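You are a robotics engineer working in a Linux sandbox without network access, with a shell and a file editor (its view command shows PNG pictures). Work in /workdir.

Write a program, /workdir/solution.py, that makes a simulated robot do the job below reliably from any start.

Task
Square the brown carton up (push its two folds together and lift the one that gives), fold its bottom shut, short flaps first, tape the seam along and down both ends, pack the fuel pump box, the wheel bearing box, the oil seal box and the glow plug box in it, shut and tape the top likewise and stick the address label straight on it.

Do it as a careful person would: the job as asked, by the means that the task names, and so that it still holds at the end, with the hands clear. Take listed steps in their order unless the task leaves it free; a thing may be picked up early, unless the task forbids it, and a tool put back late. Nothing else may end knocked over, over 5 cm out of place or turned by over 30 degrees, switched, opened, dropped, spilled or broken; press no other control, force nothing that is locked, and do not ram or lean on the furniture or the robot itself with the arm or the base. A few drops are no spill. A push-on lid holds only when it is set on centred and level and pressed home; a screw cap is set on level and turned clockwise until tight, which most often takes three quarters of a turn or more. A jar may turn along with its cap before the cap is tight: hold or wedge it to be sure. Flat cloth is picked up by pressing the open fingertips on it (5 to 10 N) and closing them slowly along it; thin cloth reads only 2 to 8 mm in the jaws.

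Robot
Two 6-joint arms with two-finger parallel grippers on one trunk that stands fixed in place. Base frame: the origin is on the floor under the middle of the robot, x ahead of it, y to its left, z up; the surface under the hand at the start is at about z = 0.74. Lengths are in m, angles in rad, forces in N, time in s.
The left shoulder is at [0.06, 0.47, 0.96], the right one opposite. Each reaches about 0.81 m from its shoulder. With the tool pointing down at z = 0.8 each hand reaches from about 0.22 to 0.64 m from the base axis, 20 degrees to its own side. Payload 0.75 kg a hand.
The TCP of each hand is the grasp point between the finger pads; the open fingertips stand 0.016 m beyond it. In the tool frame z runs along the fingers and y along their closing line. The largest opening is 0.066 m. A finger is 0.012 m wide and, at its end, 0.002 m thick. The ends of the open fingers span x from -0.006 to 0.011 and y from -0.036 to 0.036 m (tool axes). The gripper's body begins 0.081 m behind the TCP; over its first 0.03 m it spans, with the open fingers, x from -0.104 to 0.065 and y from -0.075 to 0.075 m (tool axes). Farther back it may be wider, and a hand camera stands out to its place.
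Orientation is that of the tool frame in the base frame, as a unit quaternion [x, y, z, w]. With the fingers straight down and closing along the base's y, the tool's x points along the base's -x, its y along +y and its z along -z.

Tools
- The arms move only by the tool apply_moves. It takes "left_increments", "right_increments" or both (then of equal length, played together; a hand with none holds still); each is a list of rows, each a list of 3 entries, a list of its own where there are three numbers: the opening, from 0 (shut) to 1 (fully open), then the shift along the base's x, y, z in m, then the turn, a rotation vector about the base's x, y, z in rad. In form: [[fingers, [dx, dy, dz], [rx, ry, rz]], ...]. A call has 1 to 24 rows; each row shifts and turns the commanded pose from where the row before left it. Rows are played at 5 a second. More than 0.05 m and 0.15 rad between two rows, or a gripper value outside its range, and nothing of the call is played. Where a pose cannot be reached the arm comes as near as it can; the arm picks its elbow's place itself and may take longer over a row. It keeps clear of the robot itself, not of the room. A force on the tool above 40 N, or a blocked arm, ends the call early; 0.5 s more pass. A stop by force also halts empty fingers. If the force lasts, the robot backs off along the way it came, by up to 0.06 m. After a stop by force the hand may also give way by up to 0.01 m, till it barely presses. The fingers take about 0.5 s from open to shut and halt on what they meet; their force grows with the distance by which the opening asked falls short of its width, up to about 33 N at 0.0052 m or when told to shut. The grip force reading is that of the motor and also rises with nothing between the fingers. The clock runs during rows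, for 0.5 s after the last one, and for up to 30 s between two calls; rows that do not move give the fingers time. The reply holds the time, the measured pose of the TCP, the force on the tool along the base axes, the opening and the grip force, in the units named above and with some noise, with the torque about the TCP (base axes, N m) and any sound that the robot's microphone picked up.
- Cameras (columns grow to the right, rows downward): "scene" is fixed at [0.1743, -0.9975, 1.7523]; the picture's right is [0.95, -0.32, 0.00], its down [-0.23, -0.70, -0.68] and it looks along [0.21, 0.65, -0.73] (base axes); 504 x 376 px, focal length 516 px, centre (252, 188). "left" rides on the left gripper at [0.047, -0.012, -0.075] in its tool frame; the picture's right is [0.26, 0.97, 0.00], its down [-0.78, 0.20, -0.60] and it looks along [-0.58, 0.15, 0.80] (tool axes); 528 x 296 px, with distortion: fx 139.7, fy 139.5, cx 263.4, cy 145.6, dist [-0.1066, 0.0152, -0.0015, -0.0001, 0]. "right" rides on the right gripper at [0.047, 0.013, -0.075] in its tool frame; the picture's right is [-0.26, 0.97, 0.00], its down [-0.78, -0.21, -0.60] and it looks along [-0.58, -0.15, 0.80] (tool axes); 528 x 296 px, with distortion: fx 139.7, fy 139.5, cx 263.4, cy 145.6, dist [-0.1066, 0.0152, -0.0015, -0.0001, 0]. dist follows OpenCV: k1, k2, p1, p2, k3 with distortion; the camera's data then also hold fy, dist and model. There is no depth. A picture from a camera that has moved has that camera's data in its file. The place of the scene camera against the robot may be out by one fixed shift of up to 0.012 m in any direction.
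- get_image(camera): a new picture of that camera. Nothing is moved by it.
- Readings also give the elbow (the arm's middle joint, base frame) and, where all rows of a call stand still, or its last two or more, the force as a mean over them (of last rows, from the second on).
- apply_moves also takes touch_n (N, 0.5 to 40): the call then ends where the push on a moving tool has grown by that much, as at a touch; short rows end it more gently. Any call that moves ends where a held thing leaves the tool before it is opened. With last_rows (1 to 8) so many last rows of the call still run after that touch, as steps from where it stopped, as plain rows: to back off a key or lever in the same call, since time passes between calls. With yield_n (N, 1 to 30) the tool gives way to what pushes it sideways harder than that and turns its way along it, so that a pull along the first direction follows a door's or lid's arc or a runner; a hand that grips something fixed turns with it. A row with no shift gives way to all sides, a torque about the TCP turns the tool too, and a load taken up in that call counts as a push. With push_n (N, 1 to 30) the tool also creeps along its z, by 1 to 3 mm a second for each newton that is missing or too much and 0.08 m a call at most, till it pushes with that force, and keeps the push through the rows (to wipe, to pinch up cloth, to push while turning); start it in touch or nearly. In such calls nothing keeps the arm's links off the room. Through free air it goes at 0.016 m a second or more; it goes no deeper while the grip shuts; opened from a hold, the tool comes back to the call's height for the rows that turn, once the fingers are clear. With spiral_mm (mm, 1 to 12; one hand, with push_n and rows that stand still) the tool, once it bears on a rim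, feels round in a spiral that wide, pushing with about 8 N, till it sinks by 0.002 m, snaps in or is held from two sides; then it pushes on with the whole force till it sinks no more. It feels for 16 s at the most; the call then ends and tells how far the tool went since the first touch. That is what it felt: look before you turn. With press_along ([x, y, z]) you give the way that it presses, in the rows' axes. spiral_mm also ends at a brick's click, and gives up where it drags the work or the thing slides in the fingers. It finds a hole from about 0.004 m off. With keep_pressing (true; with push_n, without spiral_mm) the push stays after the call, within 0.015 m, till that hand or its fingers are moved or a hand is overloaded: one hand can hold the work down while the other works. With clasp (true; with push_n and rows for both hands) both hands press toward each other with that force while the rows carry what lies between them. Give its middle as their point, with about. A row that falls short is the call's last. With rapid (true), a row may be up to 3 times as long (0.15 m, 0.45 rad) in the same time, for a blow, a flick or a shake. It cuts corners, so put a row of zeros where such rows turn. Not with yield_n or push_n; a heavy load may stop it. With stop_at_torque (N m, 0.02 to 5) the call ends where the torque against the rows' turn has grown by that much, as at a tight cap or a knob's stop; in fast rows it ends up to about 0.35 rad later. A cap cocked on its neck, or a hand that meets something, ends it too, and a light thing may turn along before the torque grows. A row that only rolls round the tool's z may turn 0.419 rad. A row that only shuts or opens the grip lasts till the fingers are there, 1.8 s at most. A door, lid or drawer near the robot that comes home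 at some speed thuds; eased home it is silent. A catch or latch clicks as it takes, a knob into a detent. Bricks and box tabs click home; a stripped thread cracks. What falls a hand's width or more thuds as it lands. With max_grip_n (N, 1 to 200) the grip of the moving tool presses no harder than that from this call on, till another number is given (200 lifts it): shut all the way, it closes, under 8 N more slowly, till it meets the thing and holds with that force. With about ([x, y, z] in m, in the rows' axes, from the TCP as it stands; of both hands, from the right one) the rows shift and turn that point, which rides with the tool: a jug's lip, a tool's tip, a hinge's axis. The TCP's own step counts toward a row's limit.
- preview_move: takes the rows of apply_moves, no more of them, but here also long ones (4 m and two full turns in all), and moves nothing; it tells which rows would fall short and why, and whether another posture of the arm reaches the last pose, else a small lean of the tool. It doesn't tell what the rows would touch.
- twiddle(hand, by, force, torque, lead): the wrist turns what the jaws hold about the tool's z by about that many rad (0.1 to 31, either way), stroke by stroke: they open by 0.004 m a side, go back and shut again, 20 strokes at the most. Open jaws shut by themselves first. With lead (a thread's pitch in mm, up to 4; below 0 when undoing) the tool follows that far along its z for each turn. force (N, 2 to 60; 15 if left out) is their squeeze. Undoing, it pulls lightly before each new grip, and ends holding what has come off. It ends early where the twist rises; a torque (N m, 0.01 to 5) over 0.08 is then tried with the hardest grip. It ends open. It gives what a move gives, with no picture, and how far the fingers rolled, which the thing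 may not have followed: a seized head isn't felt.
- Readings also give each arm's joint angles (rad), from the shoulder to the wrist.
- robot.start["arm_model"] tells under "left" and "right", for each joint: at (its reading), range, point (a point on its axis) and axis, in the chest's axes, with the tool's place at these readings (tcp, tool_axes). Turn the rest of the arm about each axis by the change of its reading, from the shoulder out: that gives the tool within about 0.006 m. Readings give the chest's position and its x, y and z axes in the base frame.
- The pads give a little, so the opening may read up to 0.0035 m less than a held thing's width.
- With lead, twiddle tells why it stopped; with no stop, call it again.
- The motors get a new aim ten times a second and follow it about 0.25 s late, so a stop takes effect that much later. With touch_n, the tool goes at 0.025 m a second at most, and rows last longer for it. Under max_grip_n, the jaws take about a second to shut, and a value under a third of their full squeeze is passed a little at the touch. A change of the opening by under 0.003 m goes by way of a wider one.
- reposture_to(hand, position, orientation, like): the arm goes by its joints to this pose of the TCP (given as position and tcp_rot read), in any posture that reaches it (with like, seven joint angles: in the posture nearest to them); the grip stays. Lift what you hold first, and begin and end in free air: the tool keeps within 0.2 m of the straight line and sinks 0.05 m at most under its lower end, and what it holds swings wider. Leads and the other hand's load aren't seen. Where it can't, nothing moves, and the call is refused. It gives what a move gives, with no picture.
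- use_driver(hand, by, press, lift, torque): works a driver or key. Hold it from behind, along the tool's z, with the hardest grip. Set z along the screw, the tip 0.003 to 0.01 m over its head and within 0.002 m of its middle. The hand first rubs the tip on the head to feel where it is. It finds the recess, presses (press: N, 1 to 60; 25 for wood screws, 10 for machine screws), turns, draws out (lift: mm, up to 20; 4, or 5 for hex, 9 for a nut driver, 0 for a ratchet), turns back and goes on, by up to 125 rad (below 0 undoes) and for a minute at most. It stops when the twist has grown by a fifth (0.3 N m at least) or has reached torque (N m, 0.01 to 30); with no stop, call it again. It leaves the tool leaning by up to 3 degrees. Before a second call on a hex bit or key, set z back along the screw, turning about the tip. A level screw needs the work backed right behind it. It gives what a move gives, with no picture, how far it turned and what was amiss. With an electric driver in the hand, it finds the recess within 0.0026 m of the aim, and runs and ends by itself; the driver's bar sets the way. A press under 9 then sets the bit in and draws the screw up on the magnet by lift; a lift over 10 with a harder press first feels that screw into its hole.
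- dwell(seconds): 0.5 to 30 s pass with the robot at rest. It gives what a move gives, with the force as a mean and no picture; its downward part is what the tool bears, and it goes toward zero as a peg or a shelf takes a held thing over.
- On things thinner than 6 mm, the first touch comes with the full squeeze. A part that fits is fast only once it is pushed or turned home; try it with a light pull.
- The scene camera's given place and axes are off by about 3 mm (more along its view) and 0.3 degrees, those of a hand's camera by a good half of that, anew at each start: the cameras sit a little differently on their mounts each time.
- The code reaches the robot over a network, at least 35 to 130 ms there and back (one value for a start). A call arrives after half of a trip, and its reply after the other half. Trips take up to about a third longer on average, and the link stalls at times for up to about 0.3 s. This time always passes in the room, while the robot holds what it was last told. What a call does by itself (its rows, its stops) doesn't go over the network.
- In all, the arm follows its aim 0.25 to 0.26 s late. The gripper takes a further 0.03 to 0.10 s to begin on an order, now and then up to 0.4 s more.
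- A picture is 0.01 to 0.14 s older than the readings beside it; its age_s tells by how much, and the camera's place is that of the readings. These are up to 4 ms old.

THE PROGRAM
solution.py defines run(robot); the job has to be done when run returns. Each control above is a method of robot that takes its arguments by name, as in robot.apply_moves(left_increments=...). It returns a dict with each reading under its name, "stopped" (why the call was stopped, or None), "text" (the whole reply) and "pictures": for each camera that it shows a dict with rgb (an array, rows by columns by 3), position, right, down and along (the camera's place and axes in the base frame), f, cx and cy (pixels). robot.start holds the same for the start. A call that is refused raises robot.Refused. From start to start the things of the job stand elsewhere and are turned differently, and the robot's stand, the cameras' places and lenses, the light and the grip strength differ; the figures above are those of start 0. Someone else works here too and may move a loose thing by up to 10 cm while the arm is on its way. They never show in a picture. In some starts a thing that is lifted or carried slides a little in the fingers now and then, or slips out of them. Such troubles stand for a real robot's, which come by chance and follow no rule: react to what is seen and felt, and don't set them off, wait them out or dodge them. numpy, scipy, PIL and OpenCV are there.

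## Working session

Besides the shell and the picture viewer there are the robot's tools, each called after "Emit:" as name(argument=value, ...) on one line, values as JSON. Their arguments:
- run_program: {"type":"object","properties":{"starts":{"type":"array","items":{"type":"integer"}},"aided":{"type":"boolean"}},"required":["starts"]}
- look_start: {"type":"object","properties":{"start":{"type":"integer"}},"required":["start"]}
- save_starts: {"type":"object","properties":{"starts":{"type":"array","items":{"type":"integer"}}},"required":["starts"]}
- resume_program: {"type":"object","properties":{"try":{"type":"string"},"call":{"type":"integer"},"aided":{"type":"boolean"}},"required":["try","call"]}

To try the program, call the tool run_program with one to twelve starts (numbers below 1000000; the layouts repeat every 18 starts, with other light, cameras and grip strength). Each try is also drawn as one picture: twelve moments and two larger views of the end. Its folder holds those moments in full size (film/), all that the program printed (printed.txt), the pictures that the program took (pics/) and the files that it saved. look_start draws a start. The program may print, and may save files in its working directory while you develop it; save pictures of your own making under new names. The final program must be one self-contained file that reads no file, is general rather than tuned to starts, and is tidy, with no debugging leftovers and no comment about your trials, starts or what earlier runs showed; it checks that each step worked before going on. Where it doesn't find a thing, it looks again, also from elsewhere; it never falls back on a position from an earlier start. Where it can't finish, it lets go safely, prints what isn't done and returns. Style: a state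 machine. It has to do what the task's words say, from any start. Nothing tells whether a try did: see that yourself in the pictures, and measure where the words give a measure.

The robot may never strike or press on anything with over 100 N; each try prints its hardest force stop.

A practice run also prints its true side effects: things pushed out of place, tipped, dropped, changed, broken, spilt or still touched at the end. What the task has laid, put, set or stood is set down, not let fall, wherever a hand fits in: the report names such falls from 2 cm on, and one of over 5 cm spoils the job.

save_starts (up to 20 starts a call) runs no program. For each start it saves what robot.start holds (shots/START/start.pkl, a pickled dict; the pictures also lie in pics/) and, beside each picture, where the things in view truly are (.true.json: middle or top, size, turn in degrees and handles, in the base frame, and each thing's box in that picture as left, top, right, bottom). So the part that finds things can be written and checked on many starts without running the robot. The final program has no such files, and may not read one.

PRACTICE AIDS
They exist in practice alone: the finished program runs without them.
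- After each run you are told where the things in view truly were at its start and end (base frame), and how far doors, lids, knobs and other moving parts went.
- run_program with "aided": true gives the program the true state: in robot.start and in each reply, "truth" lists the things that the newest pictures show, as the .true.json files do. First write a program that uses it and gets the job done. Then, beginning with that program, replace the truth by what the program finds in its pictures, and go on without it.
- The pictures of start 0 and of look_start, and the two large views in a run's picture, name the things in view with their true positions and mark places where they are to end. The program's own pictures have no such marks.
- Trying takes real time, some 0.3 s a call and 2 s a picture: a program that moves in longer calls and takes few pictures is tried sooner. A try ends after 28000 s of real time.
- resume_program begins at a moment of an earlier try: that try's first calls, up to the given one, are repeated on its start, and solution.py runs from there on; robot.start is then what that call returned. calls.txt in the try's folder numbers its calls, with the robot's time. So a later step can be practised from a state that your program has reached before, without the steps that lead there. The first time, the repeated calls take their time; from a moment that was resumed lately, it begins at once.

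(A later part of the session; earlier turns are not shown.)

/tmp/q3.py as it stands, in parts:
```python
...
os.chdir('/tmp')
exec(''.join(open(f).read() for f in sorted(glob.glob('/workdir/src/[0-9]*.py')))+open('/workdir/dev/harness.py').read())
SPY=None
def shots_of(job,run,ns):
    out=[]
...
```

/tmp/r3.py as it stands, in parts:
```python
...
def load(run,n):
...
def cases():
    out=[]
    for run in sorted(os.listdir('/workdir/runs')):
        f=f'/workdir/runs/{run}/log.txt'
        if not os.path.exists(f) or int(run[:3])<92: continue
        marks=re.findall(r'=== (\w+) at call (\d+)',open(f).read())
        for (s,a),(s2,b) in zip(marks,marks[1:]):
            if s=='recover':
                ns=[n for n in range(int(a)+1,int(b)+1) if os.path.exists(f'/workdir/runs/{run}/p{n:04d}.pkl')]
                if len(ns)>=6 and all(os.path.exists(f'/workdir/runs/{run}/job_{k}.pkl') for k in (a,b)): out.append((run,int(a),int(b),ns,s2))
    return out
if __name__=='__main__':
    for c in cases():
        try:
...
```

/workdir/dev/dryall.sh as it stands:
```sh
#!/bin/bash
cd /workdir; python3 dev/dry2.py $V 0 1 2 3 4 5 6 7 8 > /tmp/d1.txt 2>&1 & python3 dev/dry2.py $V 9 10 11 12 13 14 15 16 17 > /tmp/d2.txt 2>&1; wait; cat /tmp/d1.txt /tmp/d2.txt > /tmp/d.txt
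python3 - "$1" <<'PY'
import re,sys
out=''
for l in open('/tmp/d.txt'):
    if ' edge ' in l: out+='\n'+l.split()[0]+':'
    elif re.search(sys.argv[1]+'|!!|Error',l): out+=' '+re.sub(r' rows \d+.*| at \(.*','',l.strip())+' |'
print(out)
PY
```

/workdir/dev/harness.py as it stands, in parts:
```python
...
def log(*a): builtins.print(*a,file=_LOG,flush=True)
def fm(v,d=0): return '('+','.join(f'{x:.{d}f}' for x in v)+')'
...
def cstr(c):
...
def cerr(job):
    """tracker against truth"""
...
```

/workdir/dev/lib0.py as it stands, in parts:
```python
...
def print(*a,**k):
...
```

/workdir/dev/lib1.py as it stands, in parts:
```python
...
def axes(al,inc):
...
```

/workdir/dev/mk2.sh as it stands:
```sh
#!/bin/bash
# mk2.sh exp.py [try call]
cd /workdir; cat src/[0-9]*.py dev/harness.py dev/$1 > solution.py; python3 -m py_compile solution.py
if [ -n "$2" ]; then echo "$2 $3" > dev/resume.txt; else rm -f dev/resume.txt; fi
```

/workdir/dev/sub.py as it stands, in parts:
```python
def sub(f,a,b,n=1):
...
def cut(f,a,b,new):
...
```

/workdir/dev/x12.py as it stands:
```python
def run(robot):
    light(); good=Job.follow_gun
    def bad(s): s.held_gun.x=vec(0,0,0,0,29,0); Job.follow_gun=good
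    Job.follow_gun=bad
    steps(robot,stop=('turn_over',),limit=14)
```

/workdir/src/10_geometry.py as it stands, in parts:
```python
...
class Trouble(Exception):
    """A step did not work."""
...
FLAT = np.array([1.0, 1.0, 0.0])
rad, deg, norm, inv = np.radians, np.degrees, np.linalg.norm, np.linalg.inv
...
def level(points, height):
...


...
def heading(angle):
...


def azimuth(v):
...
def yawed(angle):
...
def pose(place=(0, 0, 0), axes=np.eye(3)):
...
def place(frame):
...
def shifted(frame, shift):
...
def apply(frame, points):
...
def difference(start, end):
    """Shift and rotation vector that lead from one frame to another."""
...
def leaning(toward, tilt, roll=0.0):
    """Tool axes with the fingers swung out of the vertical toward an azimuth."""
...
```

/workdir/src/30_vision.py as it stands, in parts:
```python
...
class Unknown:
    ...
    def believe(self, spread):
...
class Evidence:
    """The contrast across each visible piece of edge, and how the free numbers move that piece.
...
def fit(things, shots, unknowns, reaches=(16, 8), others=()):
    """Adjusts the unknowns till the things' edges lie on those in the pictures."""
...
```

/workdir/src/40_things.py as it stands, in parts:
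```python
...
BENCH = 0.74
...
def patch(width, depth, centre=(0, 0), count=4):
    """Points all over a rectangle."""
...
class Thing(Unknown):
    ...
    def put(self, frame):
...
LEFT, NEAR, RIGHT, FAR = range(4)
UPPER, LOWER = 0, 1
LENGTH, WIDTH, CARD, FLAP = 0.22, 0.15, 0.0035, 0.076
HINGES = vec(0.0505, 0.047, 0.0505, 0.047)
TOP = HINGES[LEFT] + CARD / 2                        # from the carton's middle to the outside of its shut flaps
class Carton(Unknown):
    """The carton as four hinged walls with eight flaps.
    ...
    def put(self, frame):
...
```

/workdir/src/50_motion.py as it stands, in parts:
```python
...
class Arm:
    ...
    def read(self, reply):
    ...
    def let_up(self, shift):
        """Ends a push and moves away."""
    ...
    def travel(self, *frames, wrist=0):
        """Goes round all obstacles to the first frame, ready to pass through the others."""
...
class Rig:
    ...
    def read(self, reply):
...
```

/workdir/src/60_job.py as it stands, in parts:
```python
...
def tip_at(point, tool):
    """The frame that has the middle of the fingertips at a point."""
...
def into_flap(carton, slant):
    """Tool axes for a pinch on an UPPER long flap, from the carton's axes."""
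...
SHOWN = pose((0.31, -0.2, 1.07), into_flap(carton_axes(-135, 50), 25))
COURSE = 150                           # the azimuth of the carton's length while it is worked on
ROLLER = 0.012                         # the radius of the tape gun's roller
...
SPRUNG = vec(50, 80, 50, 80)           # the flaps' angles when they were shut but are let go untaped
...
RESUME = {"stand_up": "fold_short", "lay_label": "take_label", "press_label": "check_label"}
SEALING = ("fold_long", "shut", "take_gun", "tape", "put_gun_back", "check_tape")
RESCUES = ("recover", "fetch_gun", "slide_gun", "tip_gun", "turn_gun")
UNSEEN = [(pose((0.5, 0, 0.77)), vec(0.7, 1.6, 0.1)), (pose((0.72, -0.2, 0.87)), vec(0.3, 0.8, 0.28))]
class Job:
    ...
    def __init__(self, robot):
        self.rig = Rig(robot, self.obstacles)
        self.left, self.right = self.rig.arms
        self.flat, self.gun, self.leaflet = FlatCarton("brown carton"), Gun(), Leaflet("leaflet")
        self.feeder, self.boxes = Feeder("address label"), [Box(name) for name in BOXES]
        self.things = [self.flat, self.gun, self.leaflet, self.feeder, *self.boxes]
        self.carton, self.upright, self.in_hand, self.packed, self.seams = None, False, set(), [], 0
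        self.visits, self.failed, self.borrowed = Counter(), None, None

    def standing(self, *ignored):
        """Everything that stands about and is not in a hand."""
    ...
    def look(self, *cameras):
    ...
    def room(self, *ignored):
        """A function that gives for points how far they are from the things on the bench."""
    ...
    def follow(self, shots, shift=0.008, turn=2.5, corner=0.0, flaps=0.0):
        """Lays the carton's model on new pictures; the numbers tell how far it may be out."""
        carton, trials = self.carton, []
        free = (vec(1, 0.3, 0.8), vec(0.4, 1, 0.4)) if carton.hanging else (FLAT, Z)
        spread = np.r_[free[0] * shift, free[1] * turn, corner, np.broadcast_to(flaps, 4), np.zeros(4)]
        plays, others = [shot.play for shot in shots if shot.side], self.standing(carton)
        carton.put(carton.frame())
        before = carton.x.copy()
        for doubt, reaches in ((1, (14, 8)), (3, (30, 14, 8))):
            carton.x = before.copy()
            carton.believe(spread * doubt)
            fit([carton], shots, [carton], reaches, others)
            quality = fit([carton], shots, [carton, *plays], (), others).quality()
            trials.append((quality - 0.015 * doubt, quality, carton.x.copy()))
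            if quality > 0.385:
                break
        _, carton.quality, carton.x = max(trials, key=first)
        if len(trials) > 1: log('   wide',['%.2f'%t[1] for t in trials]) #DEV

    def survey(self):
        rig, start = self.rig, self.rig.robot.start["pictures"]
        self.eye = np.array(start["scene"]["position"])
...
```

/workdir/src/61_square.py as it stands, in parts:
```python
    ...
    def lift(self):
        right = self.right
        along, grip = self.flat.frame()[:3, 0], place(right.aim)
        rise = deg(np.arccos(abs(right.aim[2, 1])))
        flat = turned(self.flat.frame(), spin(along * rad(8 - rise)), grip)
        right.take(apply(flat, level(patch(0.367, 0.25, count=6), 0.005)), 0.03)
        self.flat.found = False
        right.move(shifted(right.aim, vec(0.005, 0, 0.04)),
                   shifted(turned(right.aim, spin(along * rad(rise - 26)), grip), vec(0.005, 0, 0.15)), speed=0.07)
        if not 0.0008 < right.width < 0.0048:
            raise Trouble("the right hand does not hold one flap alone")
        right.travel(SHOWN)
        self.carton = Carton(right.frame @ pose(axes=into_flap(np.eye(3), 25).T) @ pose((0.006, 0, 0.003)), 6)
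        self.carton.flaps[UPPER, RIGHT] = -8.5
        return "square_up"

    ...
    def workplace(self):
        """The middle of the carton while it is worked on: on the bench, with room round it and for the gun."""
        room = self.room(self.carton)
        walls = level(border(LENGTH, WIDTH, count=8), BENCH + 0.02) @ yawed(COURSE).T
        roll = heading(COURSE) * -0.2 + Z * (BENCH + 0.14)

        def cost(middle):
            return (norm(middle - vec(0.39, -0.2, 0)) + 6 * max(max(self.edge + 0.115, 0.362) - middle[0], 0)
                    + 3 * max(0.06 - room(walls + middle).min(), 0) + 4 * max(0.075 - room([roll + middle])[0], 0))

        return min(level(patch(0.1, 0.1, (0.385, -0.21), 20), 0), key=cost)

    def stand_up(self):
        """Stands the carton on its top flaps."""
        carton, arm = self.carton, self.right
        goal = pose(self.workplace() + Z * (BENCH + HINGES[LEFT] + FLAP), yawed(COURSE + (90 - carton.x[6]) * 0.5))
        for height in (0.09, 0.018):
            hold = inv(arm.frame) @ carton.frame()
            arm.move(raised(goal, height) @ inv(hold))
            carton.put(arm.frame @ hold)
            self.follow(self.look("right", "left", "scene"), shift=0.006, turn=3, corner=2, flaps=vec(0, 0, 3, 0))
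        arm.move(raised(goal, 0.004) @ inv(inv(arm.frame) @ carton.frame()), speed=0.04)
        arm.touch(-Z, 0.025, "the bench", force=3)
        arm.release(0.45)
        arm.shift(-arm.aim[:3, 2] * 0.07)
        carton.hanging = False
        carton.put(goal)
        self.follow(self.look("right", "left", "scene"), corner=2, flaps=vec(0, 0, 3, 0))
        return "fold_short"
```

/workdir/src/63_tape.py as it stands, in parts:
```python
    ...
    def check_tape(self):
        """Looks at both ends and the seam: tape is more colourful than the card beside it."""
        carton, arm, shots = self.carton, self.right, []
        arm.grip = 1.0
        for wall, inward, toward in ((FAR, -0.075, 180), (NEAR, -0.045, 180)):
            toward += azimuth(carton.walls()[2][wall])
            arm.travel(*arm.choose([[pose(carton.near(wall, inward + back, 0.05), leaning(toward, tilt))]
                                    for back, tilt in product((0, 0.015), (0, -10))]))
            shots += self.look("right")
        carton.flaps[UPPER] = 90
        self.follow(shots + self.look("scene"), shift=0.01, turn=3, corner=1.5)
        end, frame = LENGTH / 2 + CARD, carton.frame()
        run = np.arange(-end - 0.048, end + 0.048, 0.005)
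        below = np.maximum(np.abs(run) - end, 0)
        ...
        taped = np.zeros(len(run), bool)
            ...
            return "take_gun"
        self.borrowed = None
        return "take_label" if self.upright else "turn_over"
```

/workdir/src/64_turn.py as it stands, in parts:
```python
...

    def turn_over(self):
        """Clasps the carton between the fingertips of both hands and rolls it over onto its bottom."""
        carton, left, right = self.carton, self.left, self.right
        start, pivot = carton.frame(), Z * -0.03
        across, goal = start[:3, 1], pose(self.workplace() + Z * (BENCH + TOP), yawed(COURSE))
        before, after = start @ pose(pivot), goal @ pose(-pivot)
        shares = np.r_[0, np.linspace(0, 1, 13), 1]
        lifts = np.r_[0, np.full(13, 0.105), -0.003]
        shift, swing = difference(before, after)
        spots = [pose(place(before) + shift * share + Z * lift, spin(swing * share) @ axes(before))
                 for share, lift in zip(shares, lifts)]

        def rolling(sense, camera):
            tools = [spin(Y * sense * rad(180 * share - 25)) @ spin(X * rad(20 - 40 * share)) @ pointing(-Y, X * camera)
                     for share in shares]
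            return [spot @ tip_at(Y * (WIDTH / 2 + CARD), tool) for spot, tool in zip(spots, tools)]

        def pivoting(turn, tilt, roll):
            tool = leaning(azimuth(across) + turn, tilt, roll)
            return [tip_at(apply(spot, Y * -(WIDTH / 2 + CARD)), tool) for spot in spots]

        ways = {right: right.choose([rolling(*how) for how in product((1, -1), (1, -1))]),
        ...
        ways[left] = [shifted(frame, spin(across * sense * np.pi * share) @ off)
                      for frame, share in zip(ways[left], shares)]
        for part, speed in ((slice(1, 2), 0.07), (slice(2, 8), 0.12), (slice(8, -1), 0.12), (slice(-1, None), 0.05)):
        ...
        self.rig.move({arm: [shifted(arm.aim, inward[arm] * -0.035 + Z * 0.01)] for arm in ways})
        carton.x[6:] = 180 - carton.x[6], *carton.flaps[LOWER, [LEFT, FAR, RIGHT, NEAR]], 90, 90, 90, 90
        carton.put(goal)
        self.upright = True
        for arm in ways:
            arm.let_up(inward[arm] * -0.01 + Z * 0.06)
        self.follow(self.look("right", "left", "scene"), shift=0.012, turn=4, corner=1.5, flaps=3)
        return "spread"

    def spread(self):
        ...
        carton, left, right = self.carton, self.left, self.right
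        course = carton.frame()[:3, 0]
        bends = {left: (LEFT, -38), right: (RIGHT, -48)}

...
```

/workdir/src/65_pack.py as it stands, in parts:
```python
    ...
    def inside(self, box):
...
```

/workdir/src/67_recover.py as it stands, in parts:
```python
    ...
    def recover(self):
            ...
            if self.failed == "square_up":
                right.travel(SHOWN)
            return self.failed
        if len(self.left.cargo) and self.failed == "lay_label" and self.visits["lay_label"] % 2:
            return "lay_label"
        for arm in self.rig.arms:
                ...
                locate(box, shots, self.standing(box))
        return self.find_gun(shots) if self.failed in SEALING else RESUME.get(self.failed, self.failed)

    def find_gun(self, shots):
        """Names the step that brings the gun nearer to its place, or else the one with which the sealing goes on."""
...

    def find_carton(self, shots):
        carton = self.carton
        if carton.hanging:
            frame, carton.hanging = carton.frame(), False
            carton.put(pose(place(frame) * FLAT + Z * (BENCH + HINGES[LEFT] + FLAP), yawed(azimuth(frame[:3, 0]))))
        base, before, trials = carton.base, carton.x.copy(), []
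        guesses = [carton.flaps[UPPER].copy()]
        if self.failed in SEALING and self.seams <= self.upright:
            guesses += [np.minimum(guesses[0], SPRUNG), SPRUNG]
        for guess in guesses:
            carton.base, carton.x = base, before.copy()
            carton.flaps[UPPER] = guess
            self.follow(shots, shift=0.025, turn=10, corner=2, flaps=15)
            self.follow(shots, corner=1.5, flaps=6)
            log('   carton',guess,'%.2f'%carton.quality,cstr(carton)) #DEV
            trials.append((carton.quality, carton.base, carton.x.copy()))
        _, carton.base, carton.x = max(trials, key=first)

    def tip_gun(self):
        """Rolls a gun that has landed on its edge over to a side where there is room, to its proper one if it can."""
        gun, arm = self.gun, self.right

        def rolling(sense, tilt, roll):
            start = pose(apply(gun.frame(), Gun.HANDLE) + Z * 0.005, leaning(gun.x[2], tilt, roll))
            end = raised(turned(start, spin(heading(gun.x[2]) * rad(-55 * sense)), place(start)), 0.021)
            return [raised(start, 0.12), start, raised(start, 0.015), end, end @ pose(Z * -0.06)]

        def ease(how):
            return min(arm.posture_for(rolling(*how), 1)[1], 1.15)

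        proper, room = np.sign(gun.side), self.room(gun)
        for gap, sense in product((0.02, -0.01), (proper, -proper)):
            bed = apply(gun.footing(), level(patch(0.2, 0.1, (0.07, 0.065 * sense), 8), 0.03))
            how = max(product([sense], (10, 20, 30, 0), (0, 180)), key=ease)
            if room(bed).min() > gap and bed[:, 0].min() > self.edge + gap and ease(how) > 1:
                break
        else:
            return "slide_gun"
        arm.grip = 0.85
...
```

```bash
cd /workdir; python3 - <<'E'
exec(open('/workdir/dev/sub.py').read())
# --- the check in follow
sub('60','''        if len(trials) > 1: log('   wide',['%.2f'%t[1] for t in trials]) #DEV
''','''        if len(trials) > 1: log('   wide',['%.2f'%t[1] for t in trials]) #DEV
        if carton.quality < 0.3:
            raise Trouble("the carton is not where it should be")
''')
sub('60','''COURSE = 150 ''','''PINCH = pose(axes=into_flap(np.eye(3), 25).T) @ pose((0.006, 0, 0.003))        # the rim of the flap that is held
COURSE = 150 ''')
sub('60','''RESCUES = ("recover", "fetch_gun", "slide_gun", "tip_gun", "turn_gun")''','''RESCUES = ("recover", "fetch_carton", "fetch_gun", "slide_gun", "tip_gun", "turn_gun")''')
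sub('61','''Carton(right.frame @ pose(axes=into_flap(np.eye(3), 25).T) @ pose((0.006, 0, 0.003)), 6)''','''Carton(right.frame @ PINCH, 6)''')
sub('61','''        room = self.room(self.carton)
''','''        room = self.room(self.carton, *filter(self.inside, self.boxes * self.upright))
''')
sub('61','''        goal = pose(self.workplace() + Z * (BENCH + HINGES[LEFT] + FLAP), yawed(COURSE + (90 - carton.x[6]) * 0.5))
''','''        self.station = self.workplace()
        goal = pose(self.station + Z * (BENCH + HINGES[LEFT] + FLAP), yawed(COURSE + (90 - carton.x[6]) * 0.5))
''')
sub('60','''self.visits, self.failed, self.borrowed = Counter(), None, None''','''self.visits, self.failed, self.borrowed, self.station = Counter(), None, None, None''')
# --- check_tape
sub('63','''        carton.flaps[UPPER] = 90
        self.follow(shots + self.look("scene"), shift=0.01, turn=3, corner=1.5)
''','''        self.follow(shots + self.look("scene"), shift=0.01, turn=3, corner=1.5)
''')
sub('63','''        self.borrowed = None
        return "take_label"''','''        carton.flaps[UPPER], self.borrowed = 90, None
        return "take_label"''')
# --- carry
sub('64','''    def turn_over(self):
        """Clasps the carton between the fingertips of both hands and rolls it over onto its bottom."""
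        carton, left, right = self.carton, self.left, self.right
        start, pivot = carton.frame(), Z * -0.03
        across, goal = start[:3, 1], pose(self.workplace() + Z * (BENCH + TOP), yawed(COURSE))
        before, after = start @ pose(pivot), goal @ pose(-pivot)
        shares = np.r_[0, np.linspace(0, 1, 13), 1]
        lifts = np.r_[0, np.full(13, 0.105), -0.003]
''','''    def turn_over(self):
        self.carry(0.105, over=True)
        return "spread"

    def carry(self, height, over):
        """Clasps the carton between the fingertips of both hands and takes it to its working place.

        over: whether it is rolled over onto its bottom on the way."""
        carton, left, right, station = self.carton, self.left, self.right, self.workplace()
        start, pivot = carton.frame(), Z * (0.03 if self.upright else -0.03)
        across, goal = start[:3, 1], pose(station + Z * (BENCH + TOP if over else place(start)[2]), yawed(COURSE))
        before, after = start @ pose(pivot), goal @ pose(-pivot if over else pivot)
        shares = np.r_[0, np.linspace(0, 1, 13), 1]
        lifts = np.r_[0, np.full(13, height), -0.003]
''')
sub('64','''                     for share in shares]
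            return [spot @ tip_at(Y * (WIDTH''','''                     for share in shares * over]
            return [spot @ tip_at(Y * (WIDTH''')
sub('64','''            tool = leaning(azimuth(across) + turn, tilt, roll)
            return [tip_at(apply(spot, Y * -(WIDTH / 2 + CARD)), tool) for spot in spots]
''','''            return [tip_at(apply(spot, Y * -(WIDTH / 2 + CARD)), leaning(azimuth(spot[:3, 1]) + turn, tilt, roll))
                    for spot in spots]
''')
sub('64','''for frame, share in zip(ways[left], shares)]''','''for frame, share in zip(ways[left], shares * over)]''')
sub('64','''        carton.x[6:] = 180 - carton.x[6], *carton.flaps[LOWER, [LEFT, FAR, RIGHT, NEAR]], 90, 90, 90, 90
        carton.put(goal)
        self.upright = True
        for arm in ways:
            arm.let_up(inward[arm] * -0.01 + Z * 0.06)
        self.follow(self.look("right", "left", "scene"), shift=0.012, turn=4, corner=1.5, flaps=3)
        return "spread"
''','''        if over:
            carton.x[6:] = 180 - carton.x[6], *carton.flaps[LOWER, [LEFT, FAR, RIGHT, NEAR]], 90, 90, 90, 90
            self.upright = True
        self.move_carton(start, goal)
        self.station = station
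        for arm in ways:
            arm.let_up(inward[arm] * -0.01 + Z * 0.06)

    def move_carton(self, start, goal):
        """Notes that the carton, with what is packed in it, has gone from one frame to another."""
        self.carton.put(goal)
        for box in self.packed:
            box.put(goal @ inv(start) @ box.frame())
''')
sub('64','''        course = carton.frame()[:3, 0]
        bends =''','''        self.follow(self.look("right", "left", "scene"), shift=0.012, turn=4, corner=1.5, flaps=3)
        course = carton.frame()[:3, 0]
        bends =''')
# --- recover
sub('67','''                right.travel(SHOWN)
            return self.failed
''','''                right.travel(SHOWN)
            self.carton.base, self.carton.x[:6] = right.frame @ PINCH, 0
            return self.failed
''')
sub('67','''        return self.find_gun(shots) if self.failed in SEALING else RESUME.get(self.failed, self.failed)
''','''        step = self.find_gun(shots) if self.failed in SEALING else RESUME.get(self.failed, self.failed)
        shift, swing = difference(self.carton.frame(), pose(self.station, yawed(COURSE)))
        shoved = norm(shift * FLAT) > 0.03 or norm(swing) > rad(8)
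        if shoved and step not in RESCUES and self.visits["fetch_carton"] < 4:
            return "fetch_carton"
        return "spread" if step == "turn_over" and self.upright else step

    def fetch_carton(self):
        self.carry(0.0 if self.upright else 0.025, over=False)
        return "recover"
''')
cut('67','    def find_carton(self, shots):','    def tip_gun(self):','''    def find_carton(self, shots):
        """Looks for the carton where it was and all round there; the last picture is the scene camera's."""
        carton, others = self.carton, self.standing(self.carton)
        if carton.hanging:
            frame, carton.hanging = carton.frame(), False
            carton.put(pose(place(frame) * FLAT + Z * (BENCH + HINGES[LEFT] + FLAP), yawed(azimuth(frame[:3, 0]))))
        frame, shape, trials = carton.frame(), carton.x[6:].copy(), []
        guesses = [carton.flaps[UPPER].copy()]
        if self.failed in SEALING:
            guesses += [np.minimum(guesses[0], SPRUNG), SPRUNG]

        def suppose(frame, flaps):
            carton.x[6:], carton.flaps[UPPER] = shape, flaps
            carton.put(frame)

        def sighting(shift, flaps):
            suppose(shifted(frame, shift), flaps)
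            carton.believe(np.r_[FLAT * 0.04, Z * 15, np.zeros(9)])
            fit([carton], shots[-1:], [carton], (30, 14, 8), others)
            return Evidence([carton], shots, [], 5, others).quality(), carton.frame()

        for flaps in guesses:
            _, sighted = max((sighting(shift, flaps) for shift in level(patch(0.24, 0.24, count=5), 0)), key=first)
            for start in (frame, sighted):
                suppose(start, flaps)
                with suppress(Trouble):
                    self.follow(shots, shift=0.025, turn=10, corner=2, flaps=15)
                    self.follow(shots, corner=1.5, flaps=6)
                log('   carton',flaps.round(),'%.2f'%carton.quality,cstr(carton)) #DEV
                trials.append((carton.quality, carton.frame(), carton.x[6:].copy()))
        quality, found, form = max(trials, key=first)
        if quality < 0.33:
            suppose(frame, guesses[0])
            raise Trouble("the carton is not in sight")
        carton.x[6:] = form
        self.move_carton(frame, found)

''')
E
sed -n '/^def patch/,/^def border/p' src/40_things.py; grep -n "PINCH" src/*.py | head -20; cat dev/sub.py; sed -n 72,127p dev/harness.py
```

```text
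def patch(width, depth, centre=(0, 0), count=4):
    """Points all over a rectangle."""
    share = (np.arange(count) + 0.5) / count - 0.5
    return np.array([(a * width, b * depth) for a in share for b in share]) + centre


def border(width, depth, centre=(0, 0), count=5):
src/40_things.py:165:    PINCH = 0.012                                    # how far the fingertips reach over its edge
src/40_things.py:177:                @ pose(Y * (Feeder.LABEL[1] / 2 - self.PINCH)))
src/60_job.py:40:PINCH = pose(axes=into_flap(np.eye(3), 25).T) @ pose((0.006, 0, 0.003))        # the rim of the flap that is held
src/61_square.py:84:        self.carton = Carton(right.frame @ PINCH, 6)
src/66_label.py:5:        feeder, arm, depth = self.feeder, self.left, HeldLabel.PINCH
src/66_label.py:38:            tool, end = leaning(azimuth(-carton.frame()[:3, 0]), 62, 90), Feeder.LABEL[1] / 2 - label.PINCH
src/67_recover.py:16:            self.carton.base, self.carton.x[:6] = right.frame @ PINCH, 0
def sub(f,a,b,n=1):
    f='/workdir/src/'+[x for x in __import__('os').listdir('/workdir/src') if x.startswith(f)][0] if not f.startswith('/') else f
    s=open(f).read(); assert a in s,(f,a); open(f,'w').write(s.replace(a,b) if n==0 else s.replace(a,b,n))
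def cut(f,a,b,new):
    f='/workdir/src/'+[x for x in __import__('os').listdir('/workdir/src') if x.startswith(f)][0] if not f.startswith('/') else f
    s=open(f).read(); i=s.index(a); j=s.index(b,i+1) if b else len(s); open(f,'w').write(s[:i]+new+s[j:])
    d={}
    for c in cams or ('scene',): SPY.get_image(camera=c); d.update(SPY.fresh)
    c=true_carton(d); log(f'   TRUTH {tag} #{SPY.n}',c and cstr(c)); return c
def mark(job,state):
    with open(f'job_{SPY.n}.pkl','wb') as f: _P(f).dump((job,state,SPY.truth))
    log(f"=== {state} at call {SPY.n} t={SPY.last['time_s']:.0f} cpu={time.process_time()-T0:.0f}")
    pickle.dump(SPY.calls,open('calls.pkl','wb'))
def begin(robot):
    global SPY,T0
    T0=time.process_time(); SPY=Spy(robot)
    if os.path.exists('/workdir/dev/resume.txt'):
        t,n=open('/workdir/dev/resume.txt').read().split(); SPY.n=int(n)
        job,state,SPY.truth=_U(open(f'/workdir/runs/{t}/job_{n}.pkl','rb')).load()
    else:
        pickle.dump(robot.start,open('start.pkl','wb')); job,state=Job(SPY),'survey'
    SPY.rig=job.rig; job.rig.read(robot.start)
    for k,v in Job(SPY).__dict__.items(): job.__dict__.setdefault(k,v)
    'rest' in job.gun.__dict__ or job.gun.lay(0); 'held_gun' not in job.__dict__ or 'rest' in job.held_gun.__dict__ or job.held_gun.lay(0)
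    job.__dict__.setdefault('left_end',0.2); [a.__dict__.setdefault('short',False) for a in job.rig.arms]; job.rig.__dict__.setdefault('gains',{c:np.ones(3) for c in job.rig.mounts})
    return job,state
def report(job):
    log('  ',' '.join(f"{t.name[:4]} {getattr(t,'quality',0):.2f}{terr(t)}" for t in job.things)); log('  ',*[fm(deg(a.offsets.x),1) for a in job.rig.arms])

def cerr(job):
    """tracker against truth"""
    c=job.carton; t=true_carton(SPY.seen)
    if t is None: return 'no truth'
    if getattr(job,'upright',False):
        t.put(t.frame()@pose(axes=spin(X*np.pi))); t.x[6]=180-t.x[6]; t.x[7:]=t.flaps[::-1][:,[2,1,0,3]].ravel().copy()
    if t.frame()[:3,0]@c.frame()[:3,0]<0: t.put(t.frame()@pose(axes=spin(Z*np.pi))); t.x[7:]=t.flaps[:,[2,3,0,1]].ravel().copy()
    sh,sw=difference(t.frame(),c.frame()); SPY.tc=t
    return f"{cstr(t)} | q{getattr(c,'quality',0):.2f} e{mm(sh)} r{fm(deg(sw))} th{c.x[6]-t.x[6]:+.0f} U{fm(c.flaps[0]-t.flaps[0])}"
def instrument():
    look,follow,again=Job.look,Job.follow,Job.find_again
    def look2(s,*cams):
        out=[]
        for c in cams: out+=look(s,c); SPY.seen.update(SPY.fresh)
        SPY.shots=out; return out
    def follow2(s,*a,**k):
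        c=s.carton; prior=(c.frame(),c.x[6:].copy()); r=follow(s,*a,**k); log(f'  follow #{SPY.n}',cerr(s))
        t=getattr(SPY,'tc',None); SPY.seen={}
        with open(f'f{SPY.n:04d}.pkl','wb') as f: _P(f).dump((prior,a,k,t and (t.frame(),t.x[6:].copy()),[(x.rgb,) for x in []],[(a.offsets.x,) for a in s.rig.arms],{n:m.x for n,m in s.rig.mounts.items()}))
        return r
    def again2(s,t,*a,**k):
        d=again(s,t,*a,**k); SPY.seen={}; log(f'  again #{SPY.n} {t.name} moved {d*1000:.0f} q{t.quality:.2f} at{mm(t.x[:2])}{t.x[2]:.0f} err{terr(t)}'); return d
    Job.look,Job.follow,Job.find_again=look2,follow2,again2
    def wrapm(name):
        f=getattr(Arm,name)
        def g(s,*a,**k):
            top=not getattr(SPY,'deep',0); SPY.deep=getattr(SPY,'deep',0)+1
            try: r=f(s,*a,**k)
            finally: SPY.deep-=1
            if top and SPY.verbose: show(f'    {name}:{sys._getframe(1).f_lineno-Job.__init__.__code__.co_firstlineno}',s)
            return r
        setattr(Arm,name,g)
    for n in ('move','shift','fingers','settle','feel','touch','press','travel','let_up','release'): wrapm(n)
```

```bash
cd /workdir; python3 - <<'E'
exec(open('/workdir/dev/sub.py').read())
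sub('67','patch(0.24, 0.24, count=5)','patch(0.3, 0.3, count=5)')
sub('61','''        room = self.room(self.carton, *filter(self.inside, self.boxes * self.upright))
''','''        room = self.room(self.carton, *(box for box in self.boxes if self.upright and self.inside(box)))
''')
sub('/workdir/dev/harness.py','''    return job,state
def report''','''    if job.station is None and job.carton and not job.carton.hanging: job.station=job.workplace()
    return job,state
def report''')
sub('/workdir/dev/harness.py','''r=follow(s,*a,**k); log(f'  follow #{SPY.n}',cerr(s))''','''r=follow(s,*a,**k); SPY.seen and log(f'  follow #{SPY.n}',cerr(s))''')
E
cat > /tmp/r5.py <<'E'
exec(open('/tmp/r3.py').read().split("if __name__=='__main__':\n    for c in cases")[0])
log=lambda *a:None
seen=set(); C=[]
for c in cases():
    if c[0] in ('092_start6','093_start12','093_start15','095_start27','097_start23','099_start16','104_start50','110_start116','098_start16') and (c[0] not in seen or c[0][:3]=='110' and c[1]==406):
        seen.add(c[0]); C.append(c)
rng=np.random.default_rng(int(sys.argv[1]))
for run,a,b,ns,_ in C[int(sys.argv[1])%2::2]:
    job=load(run,b); ct=job.carton
    cams=[pickle.load(open(f'/workdir/runs/{run}/p{n:04d}.pkl','rb'))[0] for n in ns]
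    k=cams.index('scene'); sh=shots_of(job,run,ns[:k+1])
    if run[:3]=='110':
        ct.x[6:]=(89,52,88,58,88,1,1,1,-1); ct.put(pose((0.32,-0.082,0.866) if a==318 else (0.304,-0.1,0.866),yawed(167)))
    true,x0=ct.frame(),ct.x.copy(); out=''
    for trial in range(4):
        d=heading(rng.uniform(0,360))*rng.uniform(0.03,0.15)*(trial>0); t=rng.uniform(-25,25)*(trial>0)
        ct.x=x0.copy(); ct.put(pose(place(true)+d,yawed(t)@axes(true))); T=time.process_time()
        if job.failed in SEALING and x0[7]>30: ct.flaps[UPPER]=90
        try: job.find_carton(sh)
        except Trouble as e: out+=' TROUBLE'
        s,w=difference(true,ct.frame())
        out+=f' | {norm(d)*100:.0f}cm {t:.0f}: q{Evidence([ct],sh,[],5,job.standing(ct)).quality():.2f} e{norm(s)*1000:.0f},{deg(norm(w)):.0f} U{fm(ct.flaps[0][[0,2]])}'
    print(run,out,'%.1fs'%(time.process_time()-T),flush=True)
E
(python3 /tmp/r5.py 0 > /tmp/r5a.txt 2>&1 & python3 /tmp/r5.py 1 > /tmp/r5b.txt 2>&1; wait); cat /tmp/r5a.txt /tmp/r5b.txt
```

```text
092_start6  | 0cm -0: q0.51 e0,0 U(-8,-31) | 13cm 21: q0.51 e0,0 U(-8,-31) | 12cm 2: q0.51 e0,0 U(-8,-31) | 13cm -25: q0.51 e0,0 U(-8,-31) 13.3s
093_start15  | 0cm 0: q0.52 e0,0 U(-17,-22) | 13cm 2: q0.52 e0,0 U(-17,-22) | 8cm -24: q0.52 e0,0 U(-17,-22) | 11cm 7: q0.52 e0,0 U(-17,-22) 13.6s
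097_start23  | 0cm 0: q0.54 e0,0 U(52,53) | 11cm 8: q0.54 e0,0 U(52,53) | 8cm -18: q0.54 e1,0 U(52,53) | 9cm -9: q0.54 e0,0 U(52,53) 40.1s
099_start16  | 0cm 0: q0.46 e0,0 U(60,64) | 10cm -9: q0.46 e0,0 U(60,64) | 7cm -5: q0.46 e0,0 U(60,64) | 6cm 6: q0.46 e0,0 U(60,64) 31.5s
110_start116  | 0cm 0: q0.57 e3,2 U(52,52) | 14cm -22: q0.57 e3,2 U(52,52) | 5cm -2: q0.57 e3,2 U(52,52) | 6cm -22: q0.56 e3,1 U(52,51) 37.6s
093_start12  | 0cm -0: q0.47 e0,0 U(84,76) | 7cm -4: q0.47 e0,0 U(84,76) | 8cm 2: q0.47 e0,0 U(84,76) | 12cm 2: q0.47 e0,0 U(84,76) 10.0s
095_start27  | 0cm -0: q0.47 e0,0 U(77,75) | 5cm -5: q0.48 e1,0 U(58,40) | 6cm 13: q0.46 e1,0 U(58,40) | 9cm 24: q0.46 e1,0 U(78,102) 33.1s
098_start16  | 0cm 0: q0.52 e0,0 U(-18,-23) | 5cm 23: q0.52 e0,0 U(-18,-23) | 4cm 6: q0.52 e0,0 U(-18,-23) | 10cm 21: q0.52 e0,0 U(-18,-23) 12.9s
104_start50  | 0cm -0: q0.50 e0,0 U(-17,-22) | 11cm 18: q0.50 e0,0 U(-17,-22) | 6cm 17: q0.50 e0,0 U(-17,-22) | 9cm 13: q0.50 e0,0 U(-17,-22) 15.0s
110_start116  | 0cm 0: q0.57 e2,0 U(52,52) | 5cm 15: q0.57 e3,0 U(53,52) | 4cm 18: q0.57 e2,0 U(52,52) | 14cm -1: q0.57 e2,0 U(52,52) 37.8s
```

```bash
cd /workdir; cat > /tmp/r6.py <<'E'
exec(open('/tmp/r3.py').read().split("if __name__=='__main__':\n    for c in cases")[0])
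log=lambda *a:None
n=0
for run in sorted(os.listdir('/workdir/runs'))[::-1]:
    f=f'/workdir/runs/{run}/log.txt'
    if not os.path.exists(f) or int(run[:3])<92: continue
    marks=re.findall(r'=== (\w+) at call (\d+)',open(f).read())
    for (s,a),(s2,b) in zip(marks,marks[1:]):
        if s=='check_tape' and s2 in('take_label','turn_over') and n<14:
            ns=[k for k in range(int(a)+1,int(b)+1) if os.path.exists(f'/workdir/runs/{run}/p{k:04d}.pkl')]
            if len(ns)<3: continue
            try: job=load(run,int(a))
            except Exception: continue
            n+=1; ct=job.carton; sh=shots_of(job,run,ns[:3]); x0,b0=ct.x.copy(),ct.base.copy(); out=''; ref=None
            for fl in ((90,90,90,90),(78,87,78,87),(60,87,64,82),(58,87,40,84)):
                ct.x,ct.base=x0.copy(),b0; ct.flaps[UPPER]=fl
                with suppress(Trouble): job.follow(sh,shift=0.01,turn=3,corner=1.5)
                ref=ct.frame() if ref is None else ref
                out+=f' {ct.quality:.2f}/{norm(difference(ref,ct.frame())[0])*1000:.0f}'
            print(run,s2,out,flush=True)
E
python3 /tmp/r6.py
```

```text
099_start16 take_label  0.40/0 0.37/1 0.34/2 0.32/2
098_start6 turn_over  0.42/0 0.40/0 0.38/0 0.37/1
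098_start6 take_label  0.40/0 0.39/1 0.36/1 0.35/1
098_start53 turn_over  0.41/0 0.39/1 0.37/1 0.36/1
098_start53 take_label  0.39/0 0.37/1 0.35/1 0.35/1
098_start51 turn_over  0.41/0 0.44/1 0.39/1 0.39/1
098_start51 take_label  0.38/0 0.41/1 0.36/1 0.35/2
098_start50 turn_over  0.40/0 0.37/1 0.36/0 0.34/0
098_start50 take_label  0.40/0 0.37/1 0.34/1 0.34/1
098_start44 turn_over  0.39/0 0.37/1 0.35/0 0.34/1
098_start44 take_label  0.38/0 0.36/2 0.34/1 0.33/1
098_start38 turn_over  0.40/0 0.37/1 0.36/0 0.34/0
098_start38 take_label  0.38/0 0.35/1 0.34/2 0.32/1
098_start36 turn_over  0.41/0 0.41/2 0.37/1 0.35/1
```

```bash
cd /workdir; python3 - <<'E'
exec(open('/workdir/dev/sub.py').read())
sub('67','''        if self.failed in SEALING:
            guesses''','''        if self.failed in SEALING and self.seams <= self.upright or self.failed == "check_tape":
            guesses''')
E
time dev/dryall.sh '!!' 2>&1 | tail -15; dev/mk2.sh x12.py 108_start116 239; sed -i 's/limit=14/limit=16/' dev/x12.py; dev/mk2.sh x12.py 108_start116 239
```

```text
3:
4:
5:
6:
7:
8:
9:
10:
11:
12:
13:
14:
15:
16:
17:
real	5m23.515s
user	10m33.468s
sys	0m0.239s
```

Emit:
resume_program(try="108_start116", call=239, aided=true)

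```text
start 116: the program ran to its end; ended at 988 s after 379 calls; force stops 0; side effects: sp carton back bottom is still touched; sp gun is still touched; sp carton front bottom is still touched; picture: runs/111_start116/film.png
truly, at the start (base frame, m): fuel pump box middle [0.439, 0.286, 0.76], turned 167.0 degrees; brown carton inside top [0.379, -0.099, 0.818], turned -97.0 degrees; wheel bearing box middle [0.324, 0.098, 0.752], turned 89.0 degrees; oil seal box middle [0.437, 0.179, 0.756], turned -123.0 degrees; glow plug box middle [0.328, 0.198, 0.754], turned -11.0 degrees; address label middle [0.561, 0.187, 0.815], turned -66.0 degrees; label feeder middle [0.585, 0.198, 0.777], turned -66.0 degrees; brown carton left bottom flap middle [0.344, -0.059, 0.748], turned to 0.0 degrees (shut 90.0, open 0.0); brown carton front bottom flap middle [0.335, -0.093, 0.742], turned to 0.0 degrees (shut 90.0, open 0.0); brown carton back bottom flap middle [0.317, -0.242, 0.751], turned to 0.0 degrees (shut 90.0, open 0.0); brown carton left wall middle [0.428, -0.069, 0.748], turned to 2.0 degrees (shut 90.0, open 0.0); brown carton right bottom flap middle [0.316, -0.277, 0.744], turned to -0.0 degrees (shut 90.0, open 0.0); brown carton back wall middle [0.405, -0.253, 0.751], turned to 178.0 degrees (shut 90.0, open 0.0); brown carton left top flap middle [0.512, -0.08, 0.748], turned to 0.0 degrees (shut 90.0, open 0.0); brown carton right wall middle [0.401, -0.288, 0.744], turned to 2.0 degrees (shut 90.0, open 0.0); brown carton front top flap middle [0.512, -0.115, 0.742], turned to 0.0 degrees (shut 90.0, open 0.0)
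truly, at the end (base frame, m): brown carton middle [0.432, -0.152, 0.866], turned 150.0 degrees; fuel pump box middle [0.439, 0.286, 0.76], turned 167.0 degrees; brown carton inside top [0.394, -0.219, 0.911], turned 150.0 degrees; wheel bearing box middle [0.324, 0.098, 0.752], turned 89.0 degrees; oil seal box middle [0.437, 0.179, 0.756], turned -123.0 degrees; glow plug box middle [0.328, 0.198, 0.754], turned -11.0 degrees; address label middle [0.561, 0.187, 0.815], turned -66.0 degrees; brown carton right bottom flap middle [0.326, -0.182, 0.913], turned to 90.0 degrees (shut 90.0, open 0.0); brown carton back bottom flap middle [0.369, -0.249, 0.917], turned to 90.3 degrees (shut 90.0, open 0.0); red tape gun middle [0.571, -0.46, 0.885], turned 17.0 degrees; brown carton front bottom flap middle [0.413, -0.185, 0.917], turned to 89.6 degrees (shut 90.0, open 0.0); brown carton back wall middle [0.35, -0.282, 0.866], turned to 92.6 degrees (shut 90.0, open 0.0); brown carton left bottom flap middle [0.456, -0.252, 0.913], turned to 90.0 degrees (shut 90.0, open 0.0); brown carton back top flap middle [0.352, -0.279, 0.778], turned to 5.6 degrees (shut 90.0, open 0.0); brown carton front top flap middle [0.432, -0.151, 0.778], turned to -2.0 degrees (shut 90.0, open 0.0); brown carton left wall middle [0.488, -0.272, 0.866], turned to 87.4 degrees (shut 90.0, open 0.0)
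truly, parts that move: brown carton left bottom flap turns from 90 (shut) to 0 (open) degrees: 0 at the start, 0 to 90 on the way, 90 at the end; brown carton front bottom flap turns from 90 (shut) to 0 (open) degrees: 0 at the start, 0 to 90.3 on the way, 89.6 at the end; brown carton back bottom flap turns from 90 (shut) to 0 (open) degrees: 0 at the start, 0 to 90.3 on the way, 90.3 at the end; brown carton left wall turns from 90 (shut) to 0 (open) degrees: 2 at the start, 2 to 89.9 on the way, 87.4 at the end; brown carton right bottom flap turns from 90 (shut) to 0 (open) degrees: -0 at the start, -0 to 90 on the way, 90 at the end; brown carton back wall turns from 90 (shut) to 0 (open) degrees: 178 at the start, 90.1 to 178 on the way, 92.6 at the end; brown carton left top flap turns from 90 (shut) to 0 (open) degrees: 0 at the start, -0.9 to 0 on the way, -0.8 at the end; brown carton right wall turns from 90 (shut) to 0 (open) degrees: 2 at the start, 2 to 89.9 on the way, 87.4 at the end
check_tape: the carton is not where it should be
fetch_carton: a move was cut short (out of reach)
fetch_carton: a move was cut short (out of reach)
check_tape: there is no tape on the seam
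```

```bash
cd /workdir; grep -v '^ *wide\|slants' runs/111_start116/log.txt | cut -c1-170 | head -90
```

```text
=== put_gun_back at call 293 t=403 cpu=1
  again #307 tape gun moved 9 q0.63 at(572,-464)11 err(0,2,0)
=== check_tape at call 307 t=423 cpu=3
TROUBLE check_tape the carton is not where it should be
 #314 l (358,272,1030) e(-2,2,-0) r(-0,0,1) F(1,-1,-0) w0.0 lee0.93
 #314 r (264,-127,964) e(2,0,0) r(0,-0,0) F(2,1,2) w65.7 lee0.91
   TRUTH trouble #317 o(314,-130,866) az148 w(0.00,-0.00,1.00) th88 U(53,89,52,89) L(1,1,1,0)
=== recover at call 317 t=444 cpu=6
   carton [90. 89. 89. 86.] 0.28 o(384,-173,866) az147 w(0.00,0.00,1.00) th89 U(96,65,92,76) L(0,0,0,0)
  follow #348 o(314,-130,866) az148 w(-0.00,0.00,1.00) th88 U(55,89,52,89) L(1,1,1,-1) | q0.54 e(2,1,0) r(0,0,-0) th-1 U(17,0,-1,-3)
   carton [90. 89. 89. 86.] 0.54 o(316,-129,866) az148 w(0.00,0.00,1.00) th87 U(63,89,50,85) L(0,0,0,0)
   carton [50. 80. 50. 80.] 0.31 o(383,-173,866) az147 w(0.00,0.00,1.00) th89 U(52,91,51,73) L(0,0,0,0)
   carton [50. 80. 50. 80.] 0.58 o(316,-129,866) az147 w(0.00,0.00,1.00) th87 U(52,90,50,86) L(0,0,0,0)
   carton [50. 80. 50. 80.] 0.32 o(383,-172,866) az147 w(0.00,0.00,1.00) th89 U(52,90,51,72) L(0,0,0,0)
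   carton [50. 80. 50. 80.] 0.58 o(316,-129,866) az147 w(0.00,0.00,1.00) th87 U(52,90,50,86) L(0,0,0,0)
   FALLEN tape gun True 0.57 0 (571,-465,740) 11 TRUE [0.572, -0.466, 0.769] 11.0 tilt 0
=== fetch_carton at call 348 t=483 cpu=46
      NOTE #351 right hand out of reach, approached as far as the arm can: row 2 (row 2: the arm would meet the robot's body; short by 0.004 m and 0.017 rad)
TROUBLE fetch_carton a move was cut short (out of reach)
 #352 l (358,270,1030) e(-2,-0,-0) r(-0,0,-0) F(-1,0,2) w66.0 lee0.93
 #352 r (275,-221,864) e(0,0,0) r(0,0,0) F(-1,-1,-2) w65.7 lee0.31
   TRUTH trouble #355 o(314,-130,866) az148 w(-0.00,0.00,1.00) th88 U(53,89,52,89) L(1,1,1,-1)
=== recover at call 355 t=522 cpu=47
   carton [52. 90. 50. 86.] 0.58 o(318,-128,866) az148 w(0.00,0.00,1.00) th87 U(52,87,53,86) L(0,0,0,0)
   carton [52. 90. 50. 86.] 0.58 o(318,-128,866) az148 w(0.00,0.00,1.00) th87 U(52,87,51,86) L(0,0,0,0)
   carton [50. 80. 50. 80.] 0.56 o(318,-128,866) az148 w(0.00,0.00,1.00) th88 U(52,81,50,87) L(0,0,0,0)
   carton [50. 80. 50. 80.] 0.56 o(318,-127,866) az148 w(0.00,0.00,1.00) th88 U(52,82,50,87) L(0,0,0,0)
   carton [50. 80. 50. 80.] 0.57 o(318,-127,866) az148 w(0.00,0.00,1.00) th88 U(52,82,50,87) L(0,0,0,0)
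   carton [50. 80. 50. 80.] 0.58 o(318,-127,866) az148 w(0.00,0.00,1.00) th88 U(52,88,51,87) L(0,0,0,0)
   FALLEN tape gun True 0.56 0 (572,-463,740) 11 TRUE [0.572, -0.466, 0.769] 11.0 tilt 0
=== fetch_carton at call 386 t=563 cpu=84
      NOTE #389 right hand out of reach, approached as far as the arm can: row 3 (row 3: the arm would meet the robot's body; short by 0.02 m and 0.07 rad)
clasped #399 l (369,-40,843) e(10,6,1) r(0,0,2) F(3,11,2) w0.0 lee0.46
clasped #399 r (283,-211,861) e(13,-3,19) r(4,0,-1) F(-6,-11,1) w65.7 lee0.35
moved #402 l (355,-38,848) e(1,4,-1) r(1,0,0) F(6,3,-6) w0.0 lee0.50
moved #402 r (282,-210,887) e(12,-2,20) r(4,0,-1) F(-2,-6,-1) w65.7 lee0.33
moved #403 l (388,-74,847) e(1,5,-1) r(1,0,0) F(-0,8,-2) w0.0 lee0.39
moved #403 r (318,-248,885) e(12,-2,19) r(4,0,-0) F(-4,-4,3) w65.7 lee0.41
moved #404 l (422,-112,848) e(2,4,-0) r(1,0,1) F(-0,9,-0) w0.0 lee0.25
moved #404 r (354,-287,884) e(11,-2,18) r(4,0,-0) F(-4,-4,2) w66.0 lee0.53
TROUBLE fetch_carton a move was cut short (out of reach)
 #405 l (432,-113,840) e(0,0,0) r(0,0,0) F(1,11,8) w0.0 lee0.21
 #405 r (354,-289,861) e(0,0,0) r(0,0,0) F(-8,-11,8) w66.0 lee0.54
   TRUTH trouble #408 o(386,-201,866) az152 w(0.00,0.00,1.00) th88 U(53,89,52,89) L(8,1,0,-1)
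=== recover at call 408 t=621 cpu=86
   carton [52. 88. 51. 87.] 0.55 o(372,-182,866) az165 w(0.00,0.00,1.00) th91 U(51,84,51,89) L(0,0,0,0)
   carton [52. 88. 51. 87.] 0.55 o(372,-182,866) az165 w(0.00,0.00,1.00) th91 U(51,84,51,89) L(0,0,0,0)
   carton [50. 80. 50. 80.] 0.55 o(372,-182,866) az165 w(0.00,0.00,1.00) th91 U(51,96,51,89) L(0,0,0,0)
   carton [50. 80. 50. 80.] 0.55 o(372,-182,866) az165 w(0.00,0.00,1.00) th91 U(51,84,51,89) L(0,0,0,0)
   carton [50. 80. 50. 80.] 0.50 o(372,-182,866) az165 w(0.00,0.00,1.00) th91 U(51,84,51,30) L(0,0,0,0)
   carton [50. 80. 50. 80.] 0.55 o(372,-182,866) az165 w(0.00,0.00,1.00) th91 U(51,84,51,89) L(0,0,0,0)
   FALLEN tape gun True 0.59 0 (571,-465,740) 11 TRUE [0.572, -0.466, 0.769] 11.0 tilt 0
=== fetch_carton at call 439 t=663 cpu=123
clasped #451 l (397,-86,841) e(10,5,-1) r(0,0,1) F(1,15,3) w0.0 lee0.41
clasped #451 r (355,-276,844) e(4,-2,2) r(0,-1,-1) F(-5,-12,2) w65.7 lee0.72
moved #453 l (397,-88,862) e(6,5,-1) r(1,-0,1) F(4,9,-5) w0.0 lee0.46
moved #453 r (354,-276,868) e(3,-3,1) r(0,-0,-1) F(-0,-11,-1) w66.0 lee0.70
moved #454 l (415,-100,861) e(5,6,-2) r(1,0,1) F(-1,12,0) w0.0 lee0.37
moved #454 r (350,-282,868) e(4,-2,1) r(0,-0,-1) F(-1,-8,-2) w66.0 lee0.60
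moved #455 l (435,-115,863) e(5,5,-1) r(1,0,1) F(-0,12,1) w0.0 lee0.24
moved #455 r (345,-286,868) e(3,-1,1) r(-0,-1,-1) F(-2,-9,-2) w66.0 lee0.50
moved #460 l (443,-117,837) e(13,4,1) r(-1,-0,1) F(1,10,6) w0.0 lee0.16
moved #460 r (345,-284,838) e(3,0,0) r(1,-1,-0) F(-6,-8,7) w65.4 lee0.52
=== recover at call 466 t=731 cpu=125
   carton [51. 96. 51. 89.] 0.56 o(395,-203,866) az149 w(0.00,0.00,1.00) th87 U(51,88,51,88) L(0,0,0,0)
   carton [51. 96. 51. 89.] 0.56 o(395,-203,866) az149 w(0.00,0.00,1.00) th87 U(51,88,51,88) L(0,0,0,0)
   carton [50. 80. 50. 80.] 0.56 o(395,-203,866) az149 w(0.00,0.00,1.00) th87 U(51,88,51,88) L(0,0,0,0)
   carton [50. 80. 50. 80.] 0.56 o(395,-203,866) az149 w(0.00,0.00,1.00) th87 U(50,88,51,88) L(0,0,0,0)
   carton [50. 80. 50. 80.] 0.56 o(395,-203,866) az149 w(0.00,0.00,1.00) th87 U(51,88,51,88) L(0,0,0,0)
   carton [50. 80. 50. 80.] 0.56 o(395,-203,866) az149 w(0.00,0.00,1.00) th87 U(50,88,51,88) L(0,0,0,0)
   FALLEN tape gun True 0.58 0 (571,-464,740) 11 TRUE [0.572, -0.466, 0.769] 11.0 tilt 0
=== check_tape at call 497 t=772 cpu=161
  follow #506 o(393,-203,866) az150 w(0.00,-0.00,1.00) th87 U(51,89,51,89) L(0,1,-1,-1) | q0.60 e(2,0,0) r(-0,-0,-1) th+0 U(-1,-1,-0,-0)
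   tape ..........##...........................######.#..................
TROUBLE check_tape there is no tape on the seam
 #506 l (358,269,1030) e(-2,-1,-0) r(-0,-0,0) F(1,-1,-0) w66.0 lee0.93
 #506 r (274,-130,963) e(0,-1,-1) r(-0,0,0) F(0,1,1) w65.7 lee0.89
   TRUTH trouble #509 o(393,-203,866) az150 w(0.00,-0.00,1.00) th87 U(51,89,51,89) L(0,1,-1,-1)
=== recover at call 509 t=822 cpu=162
   carton [51. 88. 51. 88.] 0.57 o(395,-203,866) az149 w(0.00,0.00,1.00) th87 U(51,89,50,86) L(0,0,0,0)
   carton [51. 88. 51. 88.] 0.57 o(395,-203,866) az149 w(0.00,0.00,1.00) th87 U(51,89,50,86) L(0,0,0,0)
   carton [50. 80. 50. 80.] 0.57 o(395,-203,866) az149 w(0.00,0.00,1.00) th87 U(51,89,50,86) L(0,0,0,0)
   carton [50. 80. 50. 80.] 0.57 o(395,-203,866) az149 w(0.00,0.00,1.00) th87 U(51,89,50,86) L(0,0,0,0)
   carton [50. 80. 50. 80.] 0.57 o(395,-203,866) az149 w(0.00,0.00,1.00) th87 U(51,89,50,86) L(0,0,0,0)
   carton [50. 80. 50. 80.] 0.57 o(395,-203,866) az149 w(0.00,0.00,1.00) th87 U(51,89,50,86) L(0,0,0,0)
   FALLEN tape gun True 0.56 0 (571,-465,740) 11 TRUE [0.572, -0.466, 0.769] 11.0 tilt 0
=== fold_long at call 540 t=862 cpu=193
   down? left the first long flap (3,-0,-2)
  follow #563 o(392,-215,866) az150 w(-0.00,-0.00,1.00) th87 U(90,90,51,90) L(-1,1,4,-1) | q0.60 e(3,-0,0) r(-0,0,-0) th-0 U(-1,0,0,0)
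=== shut at call 563 t=922 cpu=193
```

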